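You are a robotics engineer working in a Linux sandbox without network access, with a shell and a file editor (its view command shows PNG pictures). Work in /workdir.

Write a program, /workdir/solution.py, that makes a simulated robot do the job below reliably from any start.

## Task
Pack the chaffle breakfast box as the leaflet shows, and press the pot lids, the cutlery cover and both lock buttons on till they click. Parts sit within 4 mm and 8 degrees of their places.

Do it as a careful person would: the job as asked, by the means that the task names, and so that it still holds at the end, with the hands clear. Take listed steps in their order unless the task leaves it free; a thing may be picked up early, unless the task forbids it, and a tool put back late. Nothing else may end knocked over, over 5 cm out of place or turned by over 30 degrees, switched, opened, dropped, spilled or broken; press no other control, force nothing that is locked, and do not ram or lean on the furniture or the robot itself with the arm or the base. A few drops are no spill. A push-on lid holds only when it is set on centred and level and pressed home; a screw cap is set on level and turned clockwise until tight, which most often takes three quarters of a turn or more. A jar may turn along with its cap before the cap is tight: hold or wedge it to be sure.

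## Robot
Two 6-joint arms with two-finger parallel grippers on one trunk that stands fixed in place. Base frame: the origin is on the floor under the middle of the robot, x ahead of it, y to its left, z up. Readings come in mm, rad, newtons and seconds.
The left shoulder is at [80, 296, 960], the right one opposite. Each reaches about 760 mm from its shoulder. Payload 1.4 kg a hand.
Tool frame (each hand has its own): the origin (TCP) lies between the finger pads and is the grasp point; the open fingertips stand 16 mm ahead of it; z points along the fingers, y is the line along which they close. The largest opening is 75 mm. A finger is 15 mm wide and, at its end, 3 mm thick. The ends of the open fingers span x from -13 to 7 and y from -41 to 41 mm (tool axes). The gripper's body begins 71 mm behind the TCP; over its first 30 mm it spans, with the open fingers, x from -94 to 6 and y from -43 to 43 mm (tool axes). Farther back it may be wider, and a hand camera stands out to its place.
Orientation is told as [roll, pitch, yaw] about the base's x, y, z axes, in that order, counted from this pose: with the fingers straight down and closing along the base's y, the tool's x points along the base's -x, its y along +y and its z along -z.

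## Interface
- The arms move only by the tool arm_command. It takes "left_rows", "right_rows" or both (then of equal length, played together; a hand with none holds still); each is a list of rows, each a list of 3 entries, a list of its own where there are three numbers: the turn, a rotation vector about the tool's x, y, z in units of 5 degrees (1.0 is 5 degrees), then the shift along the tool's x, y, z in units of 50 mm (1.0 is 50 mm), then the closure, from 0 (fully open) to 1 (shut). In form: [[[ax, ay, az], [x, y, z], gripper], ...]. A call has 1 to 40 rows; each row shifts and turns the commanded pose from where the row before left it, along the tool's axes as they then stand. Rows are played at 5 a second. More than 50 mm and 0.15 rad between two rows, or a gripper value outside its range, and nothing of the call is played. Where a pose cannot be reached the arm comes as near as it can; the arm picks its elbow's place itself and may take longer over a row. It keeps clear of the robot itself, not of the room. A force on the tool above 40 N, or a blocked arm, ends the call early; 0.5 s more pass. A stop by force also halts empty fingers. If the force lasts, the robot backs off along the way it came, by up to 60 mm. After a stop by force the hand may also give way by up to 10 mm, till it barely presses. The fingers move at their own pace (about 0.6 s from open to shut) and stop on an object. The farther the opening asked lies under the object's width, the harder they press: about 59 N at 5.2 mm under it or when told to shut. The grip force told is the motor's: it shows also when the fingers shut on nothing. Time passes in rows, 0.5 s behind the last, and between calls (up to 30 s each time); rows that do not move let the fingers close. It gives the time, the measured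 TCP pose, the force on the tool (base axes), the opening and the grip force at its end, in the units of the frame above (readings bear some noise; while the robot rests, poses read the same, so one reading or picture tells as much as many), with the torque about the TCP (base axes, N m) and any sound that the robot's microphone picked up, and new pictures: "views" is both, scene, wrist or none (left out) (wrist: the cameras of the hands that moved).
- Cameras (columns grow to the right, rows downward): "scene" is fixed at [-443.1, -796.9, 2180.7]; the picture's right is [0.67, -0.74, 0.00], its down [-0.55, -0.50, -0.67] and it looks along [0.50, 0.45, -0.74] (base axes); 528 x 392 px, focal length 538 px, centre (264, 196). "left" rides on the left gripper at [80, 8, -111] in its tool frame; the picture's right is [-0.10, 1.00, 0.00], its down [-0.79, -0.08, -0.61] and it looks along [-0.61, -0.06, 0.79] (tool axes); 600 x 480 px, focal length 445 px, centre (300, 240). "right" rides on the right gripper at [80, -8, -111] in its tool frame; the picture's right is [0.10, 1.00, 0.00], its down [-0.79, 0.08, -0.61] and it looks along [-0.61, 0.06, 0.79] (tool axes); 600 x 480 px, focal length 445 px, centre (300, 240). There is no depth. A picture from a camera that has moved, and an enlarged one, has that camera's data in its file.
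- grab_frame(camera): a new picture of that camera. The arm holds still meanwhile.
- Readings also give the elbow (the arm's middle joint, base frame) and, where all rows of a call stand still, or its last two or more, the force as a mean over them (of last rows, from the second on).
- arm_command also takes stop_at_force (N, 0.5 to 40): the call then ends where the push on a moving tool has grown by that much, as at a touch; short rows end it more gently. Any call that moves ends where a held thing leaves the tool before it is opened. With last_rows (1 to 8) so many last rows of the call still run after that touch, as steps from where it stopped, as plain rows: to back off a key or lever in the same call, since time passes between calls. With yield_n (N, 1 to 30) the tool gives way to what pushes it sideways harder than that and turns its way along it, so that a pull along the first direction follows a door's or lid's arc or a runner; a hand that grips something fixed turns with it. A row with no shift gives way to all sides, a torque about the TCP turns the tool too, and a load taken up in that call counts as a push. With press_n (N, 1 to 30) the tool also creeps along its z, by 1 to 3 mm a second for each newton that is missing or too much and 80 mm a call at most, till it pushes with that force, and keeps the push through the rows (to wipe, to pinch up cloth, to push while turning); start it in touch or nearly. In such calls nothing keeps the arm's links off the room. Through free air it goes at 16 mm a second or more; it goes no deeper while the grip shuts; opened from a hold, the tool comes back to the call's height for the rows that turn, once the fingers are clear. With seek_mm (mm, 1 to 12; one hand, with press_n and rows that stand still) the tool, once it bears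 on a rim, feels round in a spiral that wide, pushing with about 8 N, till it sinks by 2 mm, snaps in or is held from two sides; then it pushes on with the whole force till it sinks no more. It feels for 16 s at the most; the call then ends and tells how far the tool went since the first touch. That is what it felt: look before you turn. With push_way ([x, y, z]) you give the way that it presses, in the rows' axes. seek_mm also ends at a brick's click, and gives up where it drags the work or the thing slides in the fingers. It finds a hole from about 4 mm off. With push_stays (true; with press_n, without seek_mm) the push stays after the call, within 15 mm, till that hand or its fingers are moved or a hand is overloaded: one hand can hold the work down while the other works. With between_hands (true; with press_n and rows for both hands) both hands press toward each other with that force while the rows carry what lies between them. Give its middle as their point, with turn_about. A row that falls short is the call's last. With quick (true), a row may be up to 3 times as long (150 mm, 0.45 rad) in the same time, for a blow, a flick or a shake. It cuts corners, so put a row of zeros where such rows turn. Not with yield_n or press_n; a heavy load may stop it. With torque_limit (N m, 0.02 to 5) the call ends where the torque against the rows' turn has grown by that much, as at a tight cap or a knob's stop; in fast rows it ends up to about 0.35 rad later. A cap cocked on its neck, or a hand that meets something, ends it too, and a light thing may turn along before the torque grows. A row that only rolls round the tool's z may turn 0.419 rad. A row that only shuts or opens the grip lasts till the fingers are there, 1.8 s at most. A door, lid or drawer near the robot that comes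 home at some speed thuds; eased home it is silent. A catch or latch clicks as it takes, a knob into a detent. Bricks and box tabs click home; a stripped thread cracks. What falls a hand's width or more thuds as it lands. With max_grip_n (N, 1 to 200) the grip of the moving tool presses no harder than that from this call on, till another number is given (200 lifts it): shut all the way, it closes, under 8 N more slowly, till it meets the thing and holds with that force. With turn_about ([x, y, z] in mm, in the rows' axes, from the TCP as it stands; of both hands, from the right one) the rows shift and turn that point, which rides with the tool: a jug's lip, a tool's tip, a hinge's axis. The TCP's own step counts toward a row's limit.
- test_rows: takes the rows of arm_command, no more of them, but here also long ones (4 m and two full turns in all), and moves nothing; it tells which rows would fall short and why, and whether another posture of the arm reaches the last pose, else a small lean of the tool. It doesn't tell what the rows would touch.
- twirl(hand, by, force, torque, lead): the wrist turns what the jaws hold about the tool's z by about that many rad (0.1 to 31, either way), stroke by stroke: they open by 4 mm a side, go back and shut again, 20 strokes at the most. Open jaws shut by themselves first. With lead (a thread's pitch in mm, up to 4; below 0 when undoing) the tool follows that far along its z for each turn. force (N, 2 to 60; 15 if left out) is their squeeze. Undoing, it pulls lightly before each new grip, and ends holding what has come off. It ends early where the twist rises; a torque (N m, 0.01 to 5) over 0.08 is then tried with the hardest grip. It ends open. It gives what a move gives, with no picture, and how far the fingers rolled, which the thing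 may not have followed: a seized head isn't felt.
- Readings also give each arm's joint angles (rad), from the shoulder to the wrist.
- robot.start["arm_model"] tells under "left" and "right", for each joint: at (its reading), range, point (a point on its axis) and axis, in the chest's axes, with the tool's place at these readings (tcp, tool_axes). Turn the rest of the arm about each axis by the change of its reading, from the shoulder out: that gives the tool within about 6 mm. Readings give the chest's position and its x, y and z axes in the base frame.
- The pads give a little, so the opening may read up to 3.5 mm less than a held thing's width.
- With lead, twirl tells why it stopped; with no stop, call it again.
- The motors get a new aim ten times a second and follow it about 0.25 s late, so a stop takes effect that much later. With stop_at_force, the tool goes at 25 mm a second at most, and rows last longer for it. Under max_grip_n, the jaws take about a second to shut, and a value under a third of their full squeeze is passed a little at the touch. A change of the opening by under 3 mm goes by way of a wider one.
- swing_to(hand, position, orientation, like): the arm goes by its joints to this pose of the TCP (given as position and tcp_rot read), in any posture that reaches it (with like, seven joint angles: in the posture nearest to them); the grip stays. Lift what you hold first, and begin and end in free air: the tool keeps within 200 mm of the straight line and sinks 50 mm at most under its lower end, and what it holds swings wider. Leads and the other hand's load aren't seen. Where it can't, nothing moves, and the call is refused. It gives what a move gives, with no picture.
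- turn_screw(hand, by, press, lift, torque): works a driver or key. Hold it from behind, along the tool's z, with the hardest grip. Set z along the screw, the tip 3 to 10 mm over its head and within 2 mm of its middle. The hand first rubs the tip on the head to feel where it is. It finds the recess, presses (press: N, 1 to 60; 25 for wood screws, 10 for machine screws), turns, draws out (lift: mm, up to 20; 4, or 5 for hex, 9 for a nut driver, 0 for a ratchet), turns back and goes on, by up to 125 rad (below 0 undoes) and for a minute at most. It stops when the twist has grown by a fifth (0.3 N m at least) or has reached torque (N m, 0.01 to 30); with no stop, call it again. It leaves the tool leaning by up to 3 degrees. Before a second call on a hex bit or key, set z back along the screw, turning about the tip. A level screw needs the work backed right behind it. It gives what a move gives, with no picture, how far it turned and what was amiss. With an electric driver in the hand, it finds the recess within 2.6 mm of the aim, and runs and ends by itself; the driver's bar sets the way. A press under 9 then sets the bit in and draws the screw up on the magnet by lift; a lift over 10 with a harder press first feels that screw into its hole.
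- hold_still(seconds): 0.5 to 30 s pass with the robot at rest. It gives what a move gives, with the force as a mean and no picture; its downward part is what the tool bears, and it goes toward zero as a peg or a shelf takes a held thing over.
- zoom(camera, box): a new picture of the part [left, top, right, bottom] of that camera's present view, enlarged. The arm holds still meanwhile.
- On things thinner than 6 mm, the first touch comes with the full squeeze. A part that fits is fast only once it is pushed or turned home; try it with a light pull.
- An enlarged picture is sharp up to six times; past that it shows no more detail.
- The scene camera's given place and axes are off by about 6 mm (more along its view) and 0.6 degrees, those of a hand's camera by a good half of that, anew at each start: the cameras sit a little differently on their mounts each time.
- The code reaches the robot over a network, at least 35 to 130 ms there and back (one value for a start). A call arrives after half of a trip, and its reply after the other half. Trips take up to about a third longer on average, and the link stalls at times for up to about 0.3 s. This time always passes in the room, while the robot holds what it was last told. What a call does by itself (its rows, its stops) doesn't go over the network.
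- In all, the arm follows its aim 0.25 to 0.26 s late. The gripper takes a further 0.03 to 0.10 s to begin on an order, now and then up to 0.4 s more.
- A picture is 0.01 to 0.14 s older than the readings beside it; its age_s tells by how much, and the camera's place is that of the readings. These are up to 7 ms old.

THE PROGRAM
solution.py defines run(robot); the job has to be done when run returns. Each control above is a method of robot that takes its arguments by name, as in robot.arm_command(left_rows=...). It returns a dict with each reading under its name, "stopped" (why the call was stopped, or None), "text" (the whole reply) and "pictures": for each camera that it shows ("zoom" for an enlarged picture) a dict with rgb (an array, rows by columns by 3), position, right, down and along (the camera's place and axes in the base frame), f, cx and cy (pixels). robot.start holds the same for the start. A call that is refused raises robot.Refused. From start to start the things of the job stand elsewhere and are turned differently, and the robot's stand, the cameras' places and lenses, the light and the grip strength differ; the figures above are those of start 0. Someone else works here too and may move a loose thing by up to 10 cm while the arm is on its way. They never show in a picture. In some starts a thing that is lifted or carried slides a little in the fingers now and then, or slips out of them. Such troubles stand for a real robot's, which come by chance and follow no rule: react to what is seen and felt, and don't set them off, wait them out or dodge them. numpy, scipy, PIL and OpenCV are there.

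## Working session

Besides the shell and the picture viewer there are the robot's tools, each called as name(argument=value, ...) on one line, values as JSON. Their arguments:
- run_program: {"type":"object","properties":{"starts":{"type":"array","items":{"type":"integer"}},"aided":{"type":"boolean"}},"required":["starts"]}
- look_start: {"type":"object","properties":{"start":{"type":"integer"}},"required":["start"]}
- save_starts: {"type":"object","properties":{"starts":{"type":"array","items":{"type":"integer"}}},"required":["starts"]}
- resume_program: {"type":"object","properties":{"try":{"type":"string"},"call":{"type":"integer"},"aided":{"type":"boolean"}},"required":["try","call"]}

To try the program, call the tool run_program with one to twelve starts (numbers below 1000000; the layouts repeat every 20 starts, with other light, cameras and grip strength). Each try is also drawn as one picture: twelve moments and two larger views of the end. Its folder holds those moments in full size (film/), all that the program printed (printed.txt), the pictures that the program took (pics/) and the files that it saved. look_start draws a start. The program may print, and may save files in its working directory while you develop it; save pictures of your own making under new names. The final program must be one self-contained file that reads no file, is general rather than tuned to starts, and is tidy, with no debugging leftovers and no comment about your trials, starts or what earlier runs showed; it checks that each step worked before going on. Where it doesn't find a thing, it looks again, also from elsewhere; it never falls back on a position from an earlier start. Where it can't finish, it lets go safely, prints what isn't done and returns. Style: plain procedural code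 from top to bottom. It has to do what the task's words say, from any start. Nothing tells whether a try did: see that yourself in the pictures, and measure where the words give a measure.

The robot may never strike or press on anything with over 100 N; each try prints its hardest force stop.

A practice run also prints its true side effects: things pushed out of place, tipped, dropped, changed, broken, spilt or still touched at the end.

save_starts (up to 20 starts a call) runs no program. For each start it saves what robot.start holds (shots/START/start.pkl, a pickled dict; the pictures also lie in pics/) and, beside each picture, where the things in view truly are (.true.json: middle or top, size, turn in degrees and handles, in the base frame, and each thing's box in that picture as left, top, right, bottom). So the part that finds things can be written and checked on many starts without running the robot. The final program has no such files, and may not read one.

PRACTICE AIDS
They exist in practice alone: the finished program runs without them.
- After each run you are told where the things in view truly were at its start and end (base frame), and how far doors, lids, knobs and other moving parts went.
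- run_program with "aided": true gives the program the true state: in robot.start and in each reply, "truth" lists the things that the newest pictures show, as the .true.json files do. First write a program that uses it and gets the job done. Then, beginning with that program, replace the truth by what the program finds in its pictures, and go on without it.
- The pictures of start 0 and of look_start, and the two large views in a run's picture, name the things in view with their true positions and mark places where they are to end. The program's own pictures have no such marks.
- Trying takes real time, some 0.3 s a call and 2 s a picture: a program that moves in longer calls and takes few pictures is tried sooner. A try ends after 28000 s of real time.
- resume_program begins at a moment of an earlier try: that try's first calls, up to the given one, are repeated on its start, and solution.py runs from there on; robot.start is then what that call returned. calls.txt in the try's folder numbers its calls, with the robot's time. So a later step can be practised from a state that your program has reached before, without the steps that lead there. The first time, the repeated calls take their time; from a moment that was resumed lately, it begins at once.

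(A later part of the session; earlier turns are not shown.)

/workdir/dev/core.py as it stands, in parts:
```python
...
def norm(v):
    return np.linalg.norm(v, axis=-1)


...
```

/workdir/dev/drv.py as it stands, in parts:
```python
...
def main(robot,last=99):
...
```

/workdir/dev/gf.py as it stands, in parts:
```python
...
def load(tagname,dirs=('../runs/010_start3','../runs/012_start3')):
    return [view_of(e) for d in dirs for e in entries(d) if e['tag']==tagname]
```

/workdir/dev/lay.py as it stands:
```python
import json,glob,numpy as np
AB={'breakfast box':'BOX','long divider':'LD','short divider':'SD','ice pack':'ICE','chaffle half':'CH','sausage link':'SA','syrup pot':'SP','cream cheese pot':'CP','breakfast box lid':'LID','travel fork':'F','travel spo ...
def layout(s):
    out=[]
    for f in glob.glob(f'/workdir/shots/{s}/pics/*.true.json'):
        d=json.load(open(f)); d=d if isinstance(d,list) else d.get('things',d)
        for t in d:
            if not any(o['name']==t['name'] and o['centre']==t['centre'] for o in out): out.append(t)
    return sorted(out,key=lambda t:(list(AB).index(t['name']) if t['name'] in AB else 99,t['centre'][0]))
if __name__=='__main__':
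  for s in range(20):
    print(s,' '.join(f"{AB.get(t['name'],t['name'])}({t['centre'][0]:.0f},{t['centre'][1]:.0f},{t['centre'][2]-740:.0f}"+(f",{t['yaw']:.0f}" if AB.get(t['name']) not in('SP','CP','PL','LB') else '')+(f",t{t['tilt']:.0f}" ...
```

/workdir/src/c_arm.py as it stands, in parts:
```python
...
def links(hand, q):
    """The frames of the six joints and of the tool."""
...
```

```bash
cd /workdir && cat dev/drv.py dev/u.py dev/coll.py dev/lg.py dev/dm.py
```

```text
"""development driver: logging, checkpoints, debug pictures"""
import sys; sys.path.insert(0,'/workdir/dev')
from u import *
import core, u, functools, traceback, glob, zlib, json, re
START=os.getcwd().split('start')[-1]; CALLS=[0]; DEPTH=[0]
def L(*a):
    with open('log.txt','a') as f: print('%6.1f c%d p%d'%(WORLD.get('t') or 0,CALLS[0],len(u.LOG)),' '*DEPTH[0]+' '.join(x if isinstance(x,str) else '%.2f'%x if isinstance(x,float) else str(x) for x in a),file=f)
class Counting:
    def __init__(s,r): s.r=r; s.start=r.start; s.Refused=r.Refused
    def __getattr__(s,n):
        f=getattr(s.r,n)
        def g(**k):
            CALLS[0]+=1
            try: r=f(**k)
            except s.Refused as e: L('REFUSED',n,str(e)[:300]); raise
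            tx=r.get('text','')
            extra=[l for l in tx.split('\n') if l.strip() and not re.match(r'(t:|left_|right_|\w+ joints allow|chest|picture|truth|\s*(left|right|zoom|scene):)',l)]
            if extra and n not in('grab_frame','zoom','swing_to'): L('TEXT',' | '.join(extra)[:400], *(['q']+[str(r[h+'_joint angles']) for h in SIDE if h+'_rows' in k] if 'reach' in tx else []))
            if 'truth' in r and r['truth']: WORLD['truth']=r['truth']
            return r
        return g
def wrap(name,pre=None,post=None):
    f=getattr(core,name)
    @functools.wraps(f)
    def g(*a,**k):
        if pre: L(name,*pre(*a,**k)); DEPTH[0]+=1
        try: r=f(*a,**k)
        finally: DEPTH[0]-=bool(pre)
        if post:
            o=post(r,*a,**k)
            if o is not None: L(name+' ->',*o)
        return r
    setattr(core,name,g)
def sd(M): v=unscrew(M); return str(np.r_[v[:3],v[3:]/DEG].round(1))
def tdesc(t): return 'lean%.0f roll%.0f'%(np.degrees(np.arccos(-t[2,2])),np.degrees(np.arcsin(abs(t[2,1]))))
def snap(views,parts,tag):
    ims=[draw(v,[(KINDS[p['kind']],p['pose'],(255,0,255) if k==len(parts)-1 else (0,255,255)) for k,p in enumerate(parts)]) for v in views]
    os.makedirs('dbg',exist_ok=True)
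    for v,im in zip(views,ims): cv2.imwrite('dbg/%03d.jpg'%v.get('n',0),im[...,::-1],[cv2.IMWRITE_JPEG_QUALITY,88])
def true_rel(part):
    T=WORLD.get('truth') or []; b=[t for t in T if t['name']=='breakfast box']; box=WORLD['box']['pose']
    c=[t for t in T if NAMES.get(t['name'],t['name'])==part['kind']]
    if not b or not c: return ''
    B=shift(*b[0]['centre'][:2],740)@about(2,b[0]['yaw']*DEG); mine=apply(inverse(box),[centre_of(part)])[0]
    e=min((apply(inverse(B),[t['centre']])[0]-mine for t in c),key=norm); return 'truth-mine '+str(e.round(1))
def hooks():
    record()
    oo=core.observe
    def observe(views,things):
        core.update_held(); b=[p['pose'].copy() for p,_ in things]; r=oo(views,things)
        L('observe',*['%s s%.2f d%s'%(p['kind'],s,sd(inverse(B)@p['pose'])) for (p,_),s,B in zip(things,r[1],b)],'warp',*[sd(inverse(tool_pose(v['hand']))@r[0][v['hand']]@tool_pose(v['hand'])) for v in views[-1:]],true_rel(things[-1][0]))
        snap(views,[p for p,_ in things],'o'); return r
    core.observe=observe
    sh=core.still_held
    def still_held(part,views):
        g=part['grasp'].copy(); r=sh(part,views); core.update_held(); snap(views,[part],'h')
        if not r or abs(g-part['grasp']).max()>0: L('still_held',r,'slid',sd(part['grasp']@inverse(g)))
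        return r
    core.still_held=still_held
    wrap('grab',lambda h,p,g:(h,p['kind'],centre_of(p).round(),'mark',float(g['mark'][0]),'which',g['which'][0],'span %.0f'%g['span'][0],tdesc(p['pose']@g['tool'][0]),'at',g['grip'][0][:3,3].round(),'slant',sd(inverse(g['grip'][0])@g['tool'][0])),lambda r,h,p,g:('opening',ARMS[h]['opening']))
    wrap('set_down',lambda p,t,w,b=None:(p['hand'],p['kind'],t['poses'](w)[0][:3,3].round(),'drop',float(t['drop'](w)[0]),tdesc(t['poses'](w)[0]@inverse(p['grasp']))))
    wrap('hand_over',lambda p,plan:(p['hand'],p['kind'],plan['pose'][:3,3].round(),plan['taken']['grip'][0][:3,3].round(),'mark',float(plan['mark'])))
    wrap('look_for',lambda p:(p['kind'],),lambda r,p:(centre_of(p).round(),p['pose'][2,:3].round(2)))
    wrap('find_box',lambda:(),lambda r:(WORLD['box']['pose'][:3,3].round(),))
    wrap('recover',lambda t:('!!!',str(t),[a['opening'] for a in ARMS.values()]))
    wrap('lower',None,lambda r,h,g,hs,*a:(np.round(hs,1),'left',float(r),'F',ARMS[h]['force'].round(),'xy',(tool_pose(h)-g)[:2,3].round(1)))
    wrap('settle',None,lambda r,h,g,tol=0.7,*a,**k:(r.round(1),) if norm(r)>tol*1.4 else None)
    wrap('press',lambda h,g,p:(h,),lambda r,h,g,p:(r,(apply(tool_pose(h),[p])-apply(g,[p]))[0].round(1)))
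    wrap('find_again',None,lambda r,p,v:(p['kind'],r,centre_of(p).round(),float(heading(p['pose'])/DEG)))
    os_=core.send
    def send(hand,*a,**k):
        q0=ARMS[hand]['q'].copy(); a0=ARMS[hand]['aim'].copy(); r=os_(hand,*a,**k)
        with open('sends.pkl','ab') as f: pickle.dump((hand,q0,a0,ARMS[hand]['aim'],ARMS[hand]['q'],ARMS[hand]['force'],sys._getframe(1).f_code.co_name,sys._getframe(2).f_code.co_name,ARMS[hand]['part'] and ARMS[hand]['part']['kind']),f)
        return r
    core.send=send
    wrap('way_down',None,lambda r,*a:(float(top_mark(r)),))
    wrap('box_goal',None,lambda r:(WORLD['box']['pose'][:2,3].round(),r[0][:2,3].round(),[p['kind'] for p in r[1]]))
    wrap('seat_error',None,lambda r,p,s:(p['kind'],r[0].round(1),float(r[1])))
def checkpoint(step):
    WORLD['step']=step; core.read(WORLD['robot'].hold_still(seconds=0.5))
    b=zlib.compress(pickle.dumps((ARMS,{k:v for k,v in WORLD.items() if k!='robot'},PARTS,SIGHTINGS,SPOTS,CALLS[0])),1)
    open('/workdir/ck/%s_%.1f.ck'%(START,WORLD['t']),'wb').write(b); L('=== CHECKPOINT step',step,'call',CALLS[0],'cpu %.0f'%time.process_time())
def restore(name):
    a,w,p,s,sp,c=pickle.loads(zlib.decompress(open(name,'rb').read())); ARMS.clear(); ARMS.update(a); WORLD.update(w); PARTS[:]=p; SIGHTINGS[:]=s; SPOTS[:]=sp; CALLS[0]=c
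def setup(robot):
    hooks(); robot=Counting(robot); t=robot.start['t']
    if t>1:
        restore(min(glob.glob('/workdir/ck/%s_*.ck'%START),key=lambda f:abs(float(f.split('_')[-1][:-3])-t))); WORLD['robot']=robot; core.read(robot.start)
    return robot
def main(robot,last=99):
    robot=setup(robot)
    try:
        if robot.start['t']<1:
            core.begin(robot); WORLD['tag']='find'; core.persist(core.find_box); WORLD['tag']='cal'
            for h in ('right','left'): core.calibrate_arm(h); core.travel(h,home(h))
            WORLD['tag']='survey'; core.take_stock(); WORLD['tag']='work'; checkpoint(-1)
        if WORLD['step']<0 and last>=0: core.persist(core.bring_box_near); checkpoint(0)
        for k in range(max(WORLD['step'],0),min(last,len(STEPS))):
            L('##### STEP',k,STEPS[k][0])
            try: core.persist(core.do_step,*STEPS[k],tries=TRIES[0])
            except Setback as e:
                L('GIVING UP STEP',k,str(e)); print('gave up',k)
                for p in PARTS:
                    if p['hand']:
                        h=p['hand']; core.rise(h,60); core.travel(h,home(h)); core.let_go(h,20); p.update(done=True,pose=shift(0,0,0))
                        break
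                else:
                    [p for p in PARTS if p['kind']==STEPS[k][0] and not p.get('done')][0]['done']=True
                for p in PARTS:
                    p.pop('lost',0)
                    if p['pose'] is None: p['pose']=shift(0,0,0)
            checkpoint(k+1)
    except Exception:
        L(traceback.format_exc()[-1500:]); print('FAILED')
TRIES=[4]
import os; os.environ['OMP_NUM_THREADS']='1'; os.environ['OPENBLAS_NUM_THREADS']='1'
import core
from core import *
import pickle,time
from mont import mont
cv2.setNumThreads(1)
np.set_printoptions(precision=2, suppress=True, linewidth=200)
def reset():
    SPOTS.clear(); ARMS.clear(); SIGHTINGS.clear(); PARTS.clear(); WORLD.clear()
    for h in SIDE: ARMS[h]=dict(slack=np.zeros(6),errors=ERROR_MEANS.copy(),casts=[],sag=np.zeros(6),closure=0.,part=None); set_errors(h,ERROR_MEANS.copy())
    WORLD.update(heard=0,box=dict(kind='box',pose=None,hand=None))
def rgb_of(view): return view['rgb'] if 'rgb' in view else np.clip((view['soft']/512)**2-4,0,255).astype(np.uint8)
def draw(view,items,s=1.,im=None,blockers=()):
    if im is None: im=cv2.resize(rgb_of(view),None,fx=s,fy=s,interpolation=cv2.INTER_CUBIC)
    for shape,pose,*col in items:
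        P=outline(view,pose,shape,list(blockers),3)
        for p in linearised(view,pose,P)[0]: cv2.circle(im,tuple(int(round(a)) for a in ((p+.5)*s-.5)*16),10,col[0] if col else (255,0,255),-1,cv2.LINE_AA,4)
    return im
LOG=[]
def log(*a):
    with open('log.txt','a') as f: print('%6.1f #%d'%(WORLD.get('t') or 0,len(LOG)),*a,file=f)
def record(keep=True):
    """log every picture (png) with arm states and truth"""
    orig=core.make_view; oread=core.read
    def rd(reply):
        if 'truth' in reply: WORLD['truth']=reply['truth']
        WORLD['t']=reply.get('t',WORLD.get('t'))
        return oread(reply)
    def mv(hand,pic):
        v=orig(hand,pic); v['n']=len(LOG)
        e=dict(hand=hand,f=pic['f'],cx=pic['cx'],cy=pic['cy'],png=cv2.imencode('.png',pic['rgb'],[cv2.IMWRITE_PNG_COMPRESSION,1])[1],states=v['states'],truth=WORLD.get('truth'),tag=WORLD.get('tag'),t=WORLD.get('t'))
        LOG.append(None)
        with open('views.pkl','ab') as f: pickle.dump(e,f)
        return v
    core.make_view=mv; core.read=rd
def entries(d):
    out=[]
    with open(d+'/views.pkl','rb') as f:
        while True:
            try: out.append(pickle.load(f))
            except EOFError: return out
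def view_of(e):
    for h,(q,sl,o) in e['states'].items(): ARMS[h].update(q=q,slack=sl,opening=o)
    rgb=cv2.imdecode(e['png'],1); v=core.make_view(e['hand'],dict(rgb=rgb,f=e['f'],cx=e['cx'],cy=e['cy'])); v['rgb']=rgb
    return v
def save_state(name='state.pkl'):
    pickle.dump((ARMS,{k:v for k,v in WORLD.items() if k!='robot'},PARTS,SIGHTINGS,SPOTS),open(name,'wb'))
def load_state(name):
    a,w,p,s,*sp=pickle.load(open(name,'rb')); ARMS.clear(); ARMS.update(a); WORLD.update(w); PARTS[:]=p; SIGHTINGS[:]=s
    for h,a in ARMS.items(): set_errors(h,np.r_[a['errors'],np.zeros(35-len(a['errors']))])
    if sp: SPOTS[:]=sp[0]
    else: SPOTS[:]=WORLD.pop('spots'); SIGHTINGS[:]=[(h,q,sl,[(k,seen,spread)]) for h,q,sl,k,seen,spread in s]
def show_cal():
    for h,a in ARMS.items(): e=a['errors']; print(h,sum(s[0]==h for s in SIGHTINGS),e[:3],*np.degrees(e[3:6])[None],*np.degrees(e[6:30]).reshape(-1,6),e[30:])
def residuals():
    R=[]
    for hand,q,slack,things in SIGHTINGS:
        C=camera_model(hand,q,slack)[0]
        for k,seen,spread in things:
            m=inverse(seen)@inverse(C)@SPOTS[k]; a=seen[:3,3]; b=(inverse(C)@SPOTS[k])[:3,3]
            R.append(np.r_[norm(np.cross(unit(a),b)),unscrew(m)@np.linalg.solve(spread,unscrew(m)),k])
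    return np.array(R)
NAMES={'breakfast box':'box','chaffle half':'chaffle','sausage link':'sausage','cream cheese pot':'cheese pot','breakfast box lid':'lid','travel fork':'fork','travel spoon':'spoon','lock button':'button','cutlery cover':'cover'}
def truth_of(E):
    T=[]
    for e in E:
        for t in e['truth'] or []:
            T=[o for o in T if not(o['name']==t['name'] and norm(np.array(o['centre'])-t['centre'])<12)]+[t]
    return T
def truth_poses(T,box=None):
    b=[t for t in T if t['name']=='breakfast box'][-1]
    G=(WORLD['box']['pose'] if box is None else box)@inverse(shift(*b['centre'][:2],740)@about(2,b['yaw']*DEG))
    G=shift(*(apply(G,[b['centre']])[0,:2]-b['centre'][:2]),0)
    return [(NAMES.get(t['name'],t['name']),G@shift(*t['centre'])@about(2,t['yaw']*DEG)@shift(*-KINDS[NAMES.get(t['name'],t['name'])]['middle']),t) for t in T if NAMES.get(t['name'],t['name']) in KINDS]
RUNS=sorted(__import__('glob').glob('/workdir/runs/009_start*')+__import__('glob').glob('/workdir/runs/013_start*'))
def recal(d):
    reset(); load_state(d+'/state.pkl'); E=entries(d); old=list(SIGHTINGS); SIGHTINGS.clear()
    for e in E:
        m=[s for s in old if s[0]==e['hand'] and norm(s[1]-e['states'][e['hand']][0])<1e-6]
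        if m and e['tag'] in('find','cal'):
            v=view_of(e); k,seen,_=m[0][3][0]
            note_sightings(v,{k:track(KINDS['box'],v['pose']@seen,alone(v),weights(10,10,10,2,2,2),(4,3,2,2,2))})
    calibrate(6); WORLD['box']['pose']=SPOTS[-1]; PARTS[:]=[WORLD['box']]; save_state(d+'/state2.pkl')
def crops(V,point,half=60,items=(),colour=None,n=4,size=240):
    out=[]
    for v in best_views(V,np.array(point,float),n):
        X=apply(inverse(v['pose']),[point])[0]; u=pixels(v,X); w=half*v['f']/X[2]; s=size/2/w
        M=np.float32([[s,0,size/2-s*u[0]],[0,s,size/2-s*u[1]]]); im=cv2.warpAffine(rgb_of(v),M,(size,size),flags=cv2.INTER_CUBIC)
        for shape,pose,*col in items:
            P=outline(v,pose,shape,[],5/s)
            for p in linearised(v,pose,P)[0]: cv2.circle(im,tuple(int(round(a)) for a in (M[:,:2]@p+M[:,2])*16),10,col[0] if col else (255,0,255),-1,cv2.LINE_AA,4)
        out.append(im)
        if colour: out.append(cv2.warpAffine(np.dstack([(colour_map(v,colour)*255).astype(np.uint8)]*3),M,(size,size)))
    return out+[np.zeros((size,size,3),np.uint8)]*(n*(1+bool(colour))-len(out))
import sys; sys.path.insert(0,'/workdir/dev')
from u import *
import re
reset()
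for h in SIDE: set_errors(h,np.zeros(35))
D=pickle.load(open('/workdir/runs/018_start3/coll.pkl','rb')); HIT=[];FREE=[]
for mv,path,q,aim,tx in D:
    m=re.search(r'\(row (\d+): ([^;]*);',tx); n=int(m[1]) if m else 41
    if m and 'other arm' in m[2]: HIT.append((mv,path[n],aim))
    FREE+=[(mv,p,aim) for p in path[max(n-3,1):n]]
def pair(mv,q,oq):
    a,b=balls(mv,q),balls(OTHER[mv],oq); g=norm(a[:,None]-b)-ARM_BALLS[:,4:]-ARM_BALLS[:,4]; i,j=np.unravel_index(g.argmin(),g.shape); return g.min(),i,j
if __name__=='__main__':
    H=np.array([pair(*h) for h in HIT]); F=np.array([pair(*h) for h in FREE]); print(len(H),np.percentile(H[:,0],[0,10,50,90,100]),len(F),np.percentile(F[:,0],[0,10,50]))
    for k in np.argsort(-H[:,0])[:14]: print(H[k,0].round(),ARM_BALLS[int(H[k,1])],ARM_BALLS[int(H[k,2])])
import sys,re
d,a,b=sys.argv[1],int(sys.argv[2]),int(sys.argv[3]) if len(sys.argv)>3 else int(sys.argv[2])
on=a<0
for l in open('/workdir/runs/%s/log.txt'%d):
    m=re.search(r'##### STEP (\d+)',l)
    if m: on=a<=int(m[1])<=b
    if on and 'way_down' not in l: print(re.sub(r' +',' ',l.rstrip()).replace('[ ','[').replace(' ]',']').replace('-0. ','0 ').replace('0. ','0 ').replace('0.]','0]')[:int(sys.argv[4]) if len(sys.argv)>4 else 230])
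import sys,cv2,numpy as np
ims=[]
for a in sys.argv[1:]:
    d,ns=a.split(':')
    for n in ns.split(','):
        im=cv2.imread('/workdir/runs/%s/dbg/%03d.jpg'%(d,int(n)))
        if im is None: print('none',d,n); continue
        im=cv2.resize(im,(480,384),interpolation=cv2.INTER_AREA); cv2.putText(im,d[-6:]+':'+n,(4,16),0,0.55,(0,255,255),2); ims.append(im)
c=3 if len(ims)!=4 else 2
while len(ims)%c: ims.append(0*ims[0])
cv2.imwrite('/tmp/m.png',np.vstack([np.hstack(ims[i:i+c]) for i in range(0,len(ims),c)]))
```

```bash
cd /workdir && cat > solution.py <<'E'
import sys; sys.path.insert(0,'/workdir/dev')
import drv
def run(robot): drv.main(robot,99)
E
python3 dev/lay.py | cut -c1-420; ls runs; ls ck | wc -l; df -h /workdir | tail -1
```

```text
0 BOX(571,8,38,-94) LD(729,254,35,-118) SD(673,285,35,-118) SD(701,269,35,-118) ICE(613,460,26,-78) CH(333,328,23,76) CH(434,163,28,118,t7) CH(551,385,23,-179) CH(555,273,6,-71,t90) SA(375,517,10,-45) SA(688,450,10,55) CP(437,53,19) LID(595,-306,8,-89) F(400,-338,4,-94) S(340,-366,4,-82) PL(345,89,5)
1 BOX(579,3,38,-91) LD(660,260,35,-90) SD(596,260,35,-90) SD(628,260,35,-90) ICE(743,340,26,-177) CH(328,200,23,-65) CH(547,210,23,82) CH(758,228,23,85) SA(332,74,10,-87) SA(604,529,10,-179) SP(387,93,19) CP(340,-95,19) LID(591,-303,8,-90) F(384,-381,4,-89) S(339,-430,4,87) PL(443,-3,5)
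2 BOX(563,-110,38,-90) LD(745,158,35,-79) SD(682,146,35,-79) SD(713,152,35,-79) ICE(675,291,26,119) CH(328,308,23,79) CH(332,146,23,100) CH(401,253,29,-141,t9) CH(753,307,23,61) SA(485,367,19,43) SA(506,239,10,178) SP(431,16,19) CP(387,-48,19) LID(598,-400,8,-90) F(370,-448,4,-118) S(383,-189,4,9)
3 BOX(556,-47,38,-89) LD(636,182,35,-103) SD(574,197,35,-103) SD(605,190,35,-103) ICE(790,367,26,100) CH(361,357,29,173,t7) CH(364,101,23,10) CH(403,443,23,-21) CH(499,343,23,91) SA(343,296,10,-7) SA(545,420,10,101) SP(362,-127,19) CP(370,42,19) LID(598,-350,8,-90) F(398,-430,4,-94) S(331,-376,4,-92)
4 BOX(558,10,38,-90) LD(660,260,35,-90) SD(596,260,35,-90) SD(628,260,35,-90) ICE(808,367,26,-125) CH(395,144,28,68,t6) CH(492,500,23,20) CH(524,374,23,72) CH(751,248,23,-61) SA(341,378,10,39) SA(628,472,10,172) SP(343,257,19) CP(325,-85,19) LID(598,-300,8,-90) F(399,-410,4,-170) S(348,-263,4,-80)
5 BOX(584,-93,38,-84) LD(708,158,35,-91) SD(644,159,35,-91) SD(676,158,35,-91) ICE(606,343,26,87) CH(317,174,23,-92) CH(422,209,9,-29,t97) CH(534,355,23,128) CH(579,121,23,120) SA(340,320,10,34) SA(690,373,10,-33) SP(400,-28,19) CP(401,-87,19) LID(595,-403,8,-89) F(394,-466,4,-83) S(333,-470,4,103)
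6 BOX(578,1,38,-85) LD(670,250,35,-84) SD(607,243,35,-84) SD(638,247,35,-84) ICE(601,481,26,-43) CH(357,311,23,7) CH(392,153,23,178) CH(523,460,23,105) CH(778,141,23,77) SA(529,351,10,-52) SP(423,74,19) CP(352,4,19) LID(598,-300,8,-90) F(313,-379,4,-85) S(379,-323,4,-99) PL(405,-183,5)
7 BOX(564,-3,38,-88) LD(631,238,35,-65) SD(573,211,35,-65) SD(602,225,35,-65) ICE(716,284,26,117) CH(333,170,23,-95) CH(346,308,23,-109) CH(466,391,32,110) CH(529,431,23,-82) SA(692,484,10,-10) SP(407,12,19) CP(462,-184,19) LID(598,-300,8,-90) F(389,-342,4,-90) S(326,-350,4,-93) PL(353,-212,5)
8 BOX(553,3,38,-87) LD(653,276,35,-84) SD(589,269,35,-84) SD(621,272,35,-84) ICE(775,154,26,62) CH(332,158,23,86) CH(465,251,30,-101) CH(485,393,32,136) CH(775,309,23,61) SA(349,470,10,88) SA(359,337,10,90) SP(414,-23,19) CP(335,-33,19) LID(598,-300,8,-90) F(322,-370,4,-86) S(386,-310,4,-84)
9 BOX(521,-342,38,-89) LD(659,-118,35,-113) SD(600,-93,35,-113) SD(630,-106,35,-113) ICE(564,21,26,-165) CH(289,-204,23,109) CH(445,144,23,156) CH(523,-132,23,106) CH(665,96,23,49) SA(359,81,19,80) SA(473,12,10,114,t144) SP(359,-381,19) CP(282,26,19) LID(544,-680,8,-92) F(349,-684,4,-88) S(303,-700,4,-90)
10 BOX(573,-96,38,-95) LD(636,196,35,-102) SD(573,210,35,-102) SD(605,203,35,-102) ICE(784,276,26,-152) CH(414,327,32,-13) CH(438,141,30,-99) CH(719,86,23,131) SA(324,290,10,24) SA(533,365,10,-53) SP(433,-158,19) CP(391,-28,19) LID(598,-400,8,-90) F(396,-478,4,-89) S(353,-450,4,-90) PL(365,-177,5)
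11 BOX(539,62,38,-95) LD(581,308,35,-90) SD(517,307,35,-90) SD(549,308,35,-90) ICE(679,436,26,-39) CH(273,133,23,72) CH(294,404,23,-56) CH(430,416,32,-78) CH(527,435,23,-120) SA(334,483,16,177,t9) SA(519,532,10,1) SP(282,247,19) CP(379,174,19) LID(549,-263,8,-90) F(362,-275,4,-90) S(400,-38,4,96)
12 BOX(557,116,38,-87) LD(662,366,35,-92) SD(598,368,35,-92) SD(630,367,35,-92) ICE(801,348,26,-72) CH(328,347,23,100) CH(356,458,23,-109) CH(427,187,23,82) CH(550,588,23,60) SA(430,463,19,-78) SA(522,473,10,-141) SP(361,220,19) CP(399,49,19) LID(597,-177,8,-91) F(391,-279,4,-90) S(348,-251,4,-85)
13 BOX(536,-92,38,-94) LD(735,120,35,-102) SD(673,134,35,-102) SD(704,127,35,-102) ICE(677,285,26,178) CH(383,389,28,-88,t6) CH(421,160,30,-98) CH(485,151,30,-98) CH(566,296,23,139) SA(287,225,10,-90) SA(451,283,16,150,t10) SP(298,-20,19) CP(400,-40,19) LID(548,-400,8,-90) F(343,-384,4,-94) S(287,-374,4,-83)
14 BOX(586,-23,38,-91) LD(713,189,35,-105) SD(651,206,35,-105) SD(682,198,35,-105) ICE(536,412,26,-108) CH(333,405,23,-97) CH(419,255,14,-150,t92) CH(433,113,28,100,t6) CH(744,307,23,12) SA(337,177,10,124) SA(397,435,14,119,t8) SP(441,-3,19) CP(378,65,19) LID(599,-342,8,-87) F(403,-400,4,-90) S(348,-441,4,-99)
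15 BOX(537,-53,38,-89) LD(581,204,35,-105) SD(551,213,35,-105) ICE(647,393,26,0) CH(282,148,23,-59) CH(532,362,23,-30) CH(654,61,23,-87) CH(725,204,23,148) SA(360,445,19,88) SA(423,368,19,-7) SP(313,-143,19) CP(406,-23,19) LID(548,-350,8,-90) F(339,-400,4,-92) S(282,-378,4,-97) PL(306,-241,5)
16 BOX(570,-109,38,-89) LD(682,179,35,-107) SD(621,198,35,-107) SD(651,189,35,-107) ICE(735,339,26,58) CH(341,348,23,33) CH(461,-10,23,-89) CH(541,174,23,98) CH(633,325,23,80) SA(379,273,15,23,t10) SA(540,297,10,-111,t72) SP(436,-113,19) CP(346,15,19) LID(598,-400,8,-90) F(398,-465,4,-89) S(342,-459,4,-101)
17 BOX(532,-162,38,89) LD(614,127,35,-88) SD(550,125,35,-88) SD(582,126,35,-88) ICE(514,249,26,-177) CH(497,118,23,104) CH(630,296,23,-129) CH(651,6,23,-169) CH(785,160,23,-132) SA(417,357,10,-127) SA(518,335,10,-117) SP(280,231,19) CP(390,-7,19) LID(548,-450,8,-90) F(344,-500,4,-81) S(275,-473,4,83)
18 BOX(541,-83,38,-91) LD(620,165,35,-86) SD(557,161,35,-86) SD(589,163,35,-86) ICE(673,367,26,126) CH(298,282,23,104) CH(459,128,29,-134,t9) CH(632,283,23,6) CH(752,120,23,172) SA(387,379,17,-39,t12) SA(526,353,10,-117) SP(353,-294,19) CP(329,-149,19) LID(548,-400,8,-90) F(345,-483,4,-88) S(295,-501,4,-91)
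19 BOX(552,-79,38,-96) LD(755,113,35,-77) SD(693,99,35,-77) SD(724,106,35,-77) ICE(704,275,26,-130) CH(356,198,29,42,t9) CH(438,410,23,-7) CH(552,195,23,108) CH(789,364,23,115) SA(364,335,16,-44,t13) SA(440,234,19,86) SP(375,-122,19) CP(378,-15,19) LID(590,-386,8,-89) F(393,-435,4,-90) S(348,-453,4,-95)
002_start0
003_start3
004_start3
005_start16
005_start3
006_start3
006_start4
006_start5
006_start6
006_start7
006_start8
007_start1
007_start3
007_start4
007_start7
007_start8
008_start1
009_start17
009_start3
009_start9
010_start3
011_start3
012_start3
013_start0
013_start1
013_start10
013_start2
013_start4
013_start5
013_start6
013_start7
013_start8
014_start3
015_start0
015_start3
015_start9
016_start9
017_start0
017_start17
017_start2
017_start3
017_start7
017_start9
018_start3
128
/dev/vda        252G  4.8G   77G   6% /
```

View /workdir/start0/pics/000_scene.png

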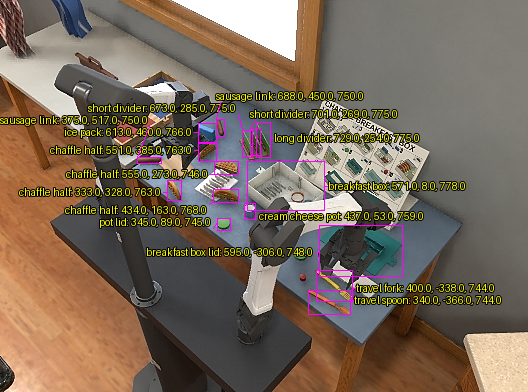

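```bash
cd /workdir && cat > dev/coll2.py <<'E'
from coll import *
from scipy.optimize import minimize
A=[(h[0],h[1],h[2]) for h in HIT+FREE]; y=np.r_[np.ones(len(HIT)),-np.ones(len(FREE))]
FL=np.array([np.array(links('left',a[1] if a[0]=='left' else a[2])) for a in A]); FR=np.array([np.array(links('right',a[2] if a[0]=='left' else a[1])) for a in A])
B0=np.vstack([ARM_BALLS,[(3,40,0,-74,35),(3,-40,0,-74,25),(3,0,30,0,30),(3,0,-30,0,30),(6,-75,0,-85,30),(6,60,0,-140,20)]]).astype(float); fr=B0[:,0].astype(int)
def gaps(B,soft=0,grad=False):
    P=np.c_[B[:,1:4],np.ones(len(B))]
    a=np.einsum('nkij,kj->nki',FL[:,fr,:3],P); b=np.einsum('nkij,kj->nki',FR[:,fr,:3],P)
    d=a[:,:,None]-b[:,None]; L=norm(d); g=(L-B[:,4:]-B[:,4])
    if not grad: return g.min((1,2))
    m=g.min((1,2),keepdims=True); w=np.exp(-(g-m)/soft); w/=w.sum((1,2),keepdims=True); G=(w*g).sum((1,2)); u=w[...,None]*d/L[...,None]
    dp=np.einsum('nki,nkij->nkj',u.sum(2),FL[:,fr,:3,:3])-np.einsum('nki,nkij->nkj',u.sum(1),FR[:,fr,:3,:3])
    return m[:,0,0],np.concatenate([dp,-(w.sum(1)+w.sum(2))[...,None]],-1)
def loss(x):
    B=B0.copy(); B[:,1:]+=x.reshape(-1,4); g,J=gaps(B,1.,True); v=np.maximum(y*g+2,0); wt=np.where(y>0,5,1)
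    return (wt*v**2).sum()+0.25*(x**2).sum(),(2*wt*v*y)@J.reshape(len(y),-1)+0.5*x
r=minimize(loss,np.zeros(B0[:,1:].size),jac=True,method='L-BFGS-B',options=dict(maxiter=150)); B=B0.copy(); B[:,1:]+=r.x.reshape(-1,4)
for b,c in zip(B0,B): print(b.astype(int),c[1:].round().astype(int))
g=gaps(B); print(np.percentile(g[y>0],[0,10,50,90,100]),np.percentile(g[y<0],[0,2,10,50]))
E
cd dev && time python3 coll2.py
```

```text
[ 1  0  0  0 45] [ 0  0  0 45]
[ 1  0  0 90 45] [ 0  0 90 45]
[  1   0   0 180  45] [  0   0 180  45]
[  1   0   0 264  45] [  0   0 264  45]
[ 2 60  0 55 42] [60  0 55 42]
[  2 120   0  55  42] [120 -13  58  52]
[  2 185   0  55  42] [193  -3  57  44]
[  2 245   0  55  42] [256   2  60  46]
[ 4  0  0  0 42] [12  2  4 36]
[   6  -44    0 -125   36] [ -49   -1 -122   30]
[  6 -44  30 -78  52] [-56  37 -71  35]
[  6 -44 -30 -78  52] [-60 -39 -70  30]
[  6 -22  25 -30  36] [-22  29 -29  24]
[  6 -22 -25 -30  36] [-20 -25 -35  31]
[ 6  0 25  0 22] [ 6 46  0  3]
[  6   0 -25   0  22] [  5 -20   7  13]
[   6   86    0 -120   26] [  85    1 -117   13]
[   6   35    0 -120   26] [  28   -1 -117    9]
[  3  40   0 -74  35] [ 60   0 -70  42]
[  3 -40   0 -74  25] [-83 -13 -63   4]
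[ 3  0 30  0 30] [ 4 22  0 37]
[  3   0 -30   0  30] [  2 -27 -13  30]
[  6 -75   0 -85  30] [-66  -1 -87  20]
[   6   60    0 -140   20] [  58   -5 -130    7]
[-20.69  -8.93  -2.51   2.78  13.4 ] [-16.35  -5.57  -1.74   5.98]
real	0m20.960s
user	0m15.277s
sys	0m5.228s
```

```bash
cd /workdir && python3 dev/lg.py 017_start3 5 5 200 | head -50; echo; grep -h " grab " runs/017_start*/log.txt | grep -v "slant \[.\{0,4\}0\. .* 0\. .*0\.\]" | sed 's/  */ /g' | cut -c1-190 | head -40
```

```text
 565.7 c410 p117 ##### STEP 5 ice pack
 565.7 c410 p117 grab left ice pack [785. 371. 766.] mark -0.04 which 0 span 51 lean64 roll40 at [-5. 0 35.] slant [0 -7.2 0 -52.6 0 3.3]
 571.8 c413 p118 observe ice pack s0.99 d[2.9 -1.3 0 0.1 0 -0.9] warp [0.1 0.2 0 0 0 -0] truth-mine [-3.2 -2.8 -1.2]
 574.1 c415 p118 settle -> [0.1 0.1 1.9]
 578.2 c419 p118 lower -> [39.8 26.5 13.3 0] left 2.21 F [9. 2. -3.] xy [0.6 0.1]
 579.0 c421 p118 TEXT stopped in row 1 (left hand): the held thing left the tool; the commanded pose is now the measured one
 583.8 c422 p118 recover !!! the left arm stopped: stopped in row 1 (left hand): the held thing left the tool; the commanded pose is now the measured one [23.9, 24.1]
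 585.5 c423 p118 grab left ice pack [785. 368. 766.] mark 0.02 which 0 span 51 lean64 roll40 at [0 0 35.] slant [0 -7.2 0 -52.4 0 4.4]
 589.1 c426 p119 observe ice pack s0.01 d[0 0 0 0 0 0] warp [0 0 0 0 0 0] truth-mine [-10.7 11.4 -1.2]
 589.1 c426 p119 find_again -> ice pack True [795. 380 767.] -41.30
 589.1 c426 p119 recover !!! the ice pack is not where it was [72.6, 24.1]
 589.1 c426 p119 grab left ice pack [795. 380 767.] mark -0.19 which 0 span 29 lean62 roll19 at [-43. 0 48.] slant [0 -5.1 0 -26. 0 5.8]
 593.4 c429 p120 observe ice pack s0.95 d[1.7 1.4 0.3 0 0 -0.2] warp [0.6 -0.3 0.2 0 0.1 0] truth-mine [1.1 -1.3 -2.]
 596.3 c432 p120 settle -> [0 0 -1.7]
 598.5 c434 p120 lower -> [12.7 0] left 1.07 F [0 -1. 0] xy [0.4 -0.5]
 603.9 c438 p120 grab -> opening 24.60
 607.7 c442 p121 still_held True slid [1.5 0.2 5.7 1.7 0 -2.2]
 607.7 c442 p121 set_down left ice pack [543. -40 743.] drop 16.78 lean58 roll3
 607.7 c443 p121 TEXT stopped in row 9 (left hand): the held thing left the tool; the commanded pose is now the measured one
 611.5 c444 p121 recover !!! the left arm stopped: stopped in row 9 (left hand): the held thing left the tool; the commanded pose is now the measured one [0.3, 24.1]
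 614.1 c446 p121 look_for ice pack
 625.6 c456 p126 look_for -> [784. 248. 767.] [0 0 1.]
 625.6 c456 p126 grab left ice pack [784. 248. 767.] mark 8.60 which 0 span 23 lean64 roll0 at [-34. 0 50] slant [0 0 0 0 0 0]
 631.0 c459 p127 observe ice pack s0.86 d[-5.6 -1.2 0.1 0 0.2 0.1] warp [0 0.1 0.4 0 -0.1 0] truth-mine [1.2 -1.1 -1.2]
 631.0 c459 p127 GIVING UP STEP 5 the ice pack has shifted
 632.4 c460 p127 === CHECKPOINT step 6 call 460 cpu 93

 127.3 c86 p35 grab -> opening 36.30
 155.1 c111 p38 grab -> opening 36.80
 183.6 c131 p41 grab -> opening 43.60
 211.8 c151 p44 grab -> opening 18.50
 244.7 c176 p47 grab -> opening 10.00
 255.1 c181 p48 grab left long divider [720. 254. 775.] mark 6.89 which 0 span 14 lean54 roll9 at [57. 0. 53.] slant [ 0. 2.5 -0. 26.6 -0. 10.1]
 269.0 c191 p49 grab -> opening 2.60
 310.9 c216 p57 grab left short divider [691. 270. 775.] mark 9.05 which 0 span 25 lean45 roll0 at [16. 0. 52.] slant [ 0. 2.4 -0. 32.9 0. 32.6]
 346.7 c240 p64 grab -> opening 2.00
 374.1 c263 p69 grab left short divider [663. 285. 775.] mark 12.14 which 0 span 9 lean50 roll6 at [-15. 0. 43.] slant [ 0. 0.7 -0. 13.9 0. 4.4]
 407.5 c286 p76 grab -> opening 2.00
 510.2 c350 p88 grab -> opening 19.40
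 557.0 c383 p96 grab left sausage [679. 450. 750.] mark 4.22 which 0 span 37 lean38 roll0 at [-1. 0. 19.] slant [ 0. 4.7 -0. 26.5 -0. 33.2]
 575.1 c392 p97 grab -> opening 19.00
 628.2 c430 p105 grab left ice pack [604. 460. 766.] mark 5.50 which 0 span 27 lean44 roll14 at [24. 0. 54.] slant [ 0. 4.1 -0. 20.7 -0. 2.3]
 644.3 c440 p106 grab -> opening 25.00
 749.3 c512 p115 grab -> opening 12.60
 795.1 c542 p121 grab -> opening 12.60
 835.9 c577 p129 grab -> opening 12.70
 874.8 c609 p135 grab -> opening 12.60
 901.4 c630 p140 grab left chaffle [545. 274. 746.] mark 6.31 which 1 span 46 lean4 roll0 at [ 2. 12. 23.] slant [ 0. -0. 0. -0. 0. -0.1]
 912.0 c637 p141 grab -> opening 45.20
 967.7 c669 p145 grab -> opening 36.80
1010.9 c701 p151 grab -> opening 36.80
1047.7 c729 p157 grab -> opening 43.60
1096.9 c767 p163 grab -> opening 43.60
1134.6 c799 p169 grab -> opening 44.30
1181.7 c837 p175 grab -> opening 43.90
1490.8 c1071 p281 grab -> opening 2.30
1652.2 c1169 p323 grab -> opening 18.70
1757.1 c1241 p347 grab -> opening 18.60
1904.0 c1334 p389 grab -> opening 10.10
1925.9 c1355 p392 grab -> opening 9.90
1943.4 c1371 p395 grab -> opening 10.00
1968.7 c1396 p398 grab -> opening 9.90
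1993.6 c1420 p401 grab -> opening 9.90
2017.3 c1443 p404 grab -> opening 9.90
2041.0 c1466 p407 grab -> opening 10.20
2062.3 c1487 p410 grab -> opening 9.80
2082.9 c1507 p413 grab -> opening 9.90
```

```bash
cd /workdir && python3 - <<'E'
import json,glob
seen={}
for f in glob.glob('shots/*/pics/*.true.json'):
    d=json.load(open(f)); d=d if isinstance(d,list) else d.get('things',d)
    for t in d:
        seen.setdefault(t['name'],t.get('size'))
print(seen)
E
grep -h -B1 "seat_error" runs/017_start{3,9,0,7}/log.txt | grep observe | sed 's/  */ /g; s/.*\] \([a-z ]* s[01]\.[0-9]* d\[[^]]*\]\) warp.*truth-mine/\1/' | cut -c1-100 | awk 'NR%2==0' | head -36; grep -n "is not where" runs/017_start{2,7,17}/log.txt | sed 's/  */ /g' | cut -c1-120 | head -8
```

```text
{'breakfast box': [268.0, 166.0, 77.0], 'long divider': [157.0, 3.0, 54.0], 'short divider': [103.0, 3.0, 54.0], 'ice pack': [92.0, 24.0, 53.0], 'chaffle half': [93.0, 13.0, 46.0], 'sausage link': [92.0, 20.0, 19.0], 'syrup pot': [38.0, 38.0, 38.0], 'cream cheese pot': [38.0, 38.0, 38.0], 'breakfast box lid': [268.0, 166.0, 17.0], 'travel fork': [142.0, 18.0, 9.0], 'travel spoon': [142.0, 18.0, 9.0], 'pot lid': [45.0, 45.0, 11.0]}
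long divider s0.99 d[ 1. 0.1 -0.3 -0.2 -0. 0.1] [-0.1 -0.4 1.3]
sausage s0.82 d[-0.3 0.5 -1.2 -0.1 0. -0.2] [0.7 0.9 2.1]
chaffle s0.93 d[-0.4 -0.8 -0.5 -0.3 0.7 -0.4] [ 0.7 -0.8 1.4]
sausage s0.77 d[-0.1 -0.3 -1. -0. -0.2 -1.3] [0.6 0.3 2.2]
chaffle s0.86 d[-0.4 -0.5 -0.7 -1.9 -0.1 -0.4] [ 0.1 -0.8 1.6]
chaffle s0.94 d[ 0. -0.7 -0.9 -1.2 0.2 -0.8] [ 0.4 -1.1 1.7]
syrup pot s0.91 d[-0.3 0.3 -0.9 -0.1 0. 0.2] [-1.1 -0.6 2.1]
1244.6 c980 p224 observe box s0.80 d[ 0.9 -0.4 0. -0. 0. 0.2] syrup pot s1.00 d[0. 0. 0. 0. 0. 0.] p
short divider s0.85 d[ 0.3 0.2 0.2 -0.2 0. -0. ] [-0.6 0.2 0.8]
sausage s0.79 d[ 0.7 0.5 -0.5 -0.3 0.3 0.1] [-0.9 -0.3 1.6]
chaffle s0.94 d[-1.5 0.6 -0.6 0.3 0.1 -0.2] [-0. 0.4 1.5]
chaffle s0.91 d[-1.6 0.2 -0.5 -0.2 -0.5 -0.2] [ 0.7 -0.1 1.3]
syrup pot s0.90 d[ 0.3 -0.6 0.1 -0.2 0.1 0.7] [-0.4 -0.5 1.1]
1083.6 c757 p162 observe box s0.71 d[-0.6 1.1 -0.1 -0. -0. -0. ] syrup pot s0.69 d[ 1.2 -0.1 0.4 -0.
1160.8 c824 p174 observe box s0.69 d[ 0.3 -0.4 0.1 -0. -0. 0.3] syrup pot s0.64 d[ 0.6 1.1 0. 0. 0. 
long divider s0.87 d[-0.3 -0.7 0.1 -0.2 0. 0.1] [ 0.5 -0.1 0.9]
short divider s0.84 d[-2.4 0.7 0.1 -0.2 0.6 0.7] [3. 0.2 0.9]
ice pack s0.92 d[-0.7 -0. -0.3 -0.6 -0. -0.5] [-0.4 -0. 0.9]
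chaffle s0.93 d[ 0.1 -0.5 -0.3 -0.7 0.5 0. ] [-0.5 0.1 1.2]
chaffle s0.94 d[-1.8 -0.1 -1. 0.1 0. -0.5] [-1.3 -0.1 1.9]
cheese pot s0.80 d[-0. -1.6 -0. -0.1 -0.2 0.1] [-0.2 0. 1.3]
runs/017_start2/log.txt:8: 125.1 c82 p37 recover !!! the spoon is not where it was [74.8, 39.0]
runs/017_start2/log.txt:57: 277.2 c203 p60 recover !!! the long divider is not where it was [44.2, 21.9]
runs/017_start2/log.txt:65: 283.8 c207 p61 recover !!! the short divider is not where it was [35.9, 21.9]
runs/017_start2/log.txt:87: 348.9 c261 p74 recover !!! the short divider is not where it was [42.4, 21.9]
runs/017_start2/log.txt:103: 404.7 c303 p83 recover !!! the short divider is not where it was [13.1, 20.8]
runs/017_start2/log.txt:182: 671.1 c483 p120 recover !!! the chaffle is not where it was [34.2, 49.4]
runs/017_start2/log.txt:242: 806.0 c598 p152 recover !!! the chaffle is not where it was [48.2, 49.4]
runs/017_start2/log.txt:250: 986.8 c742 p223 recover !!! the chaffle is not where it was [40.4, 49.4]
```

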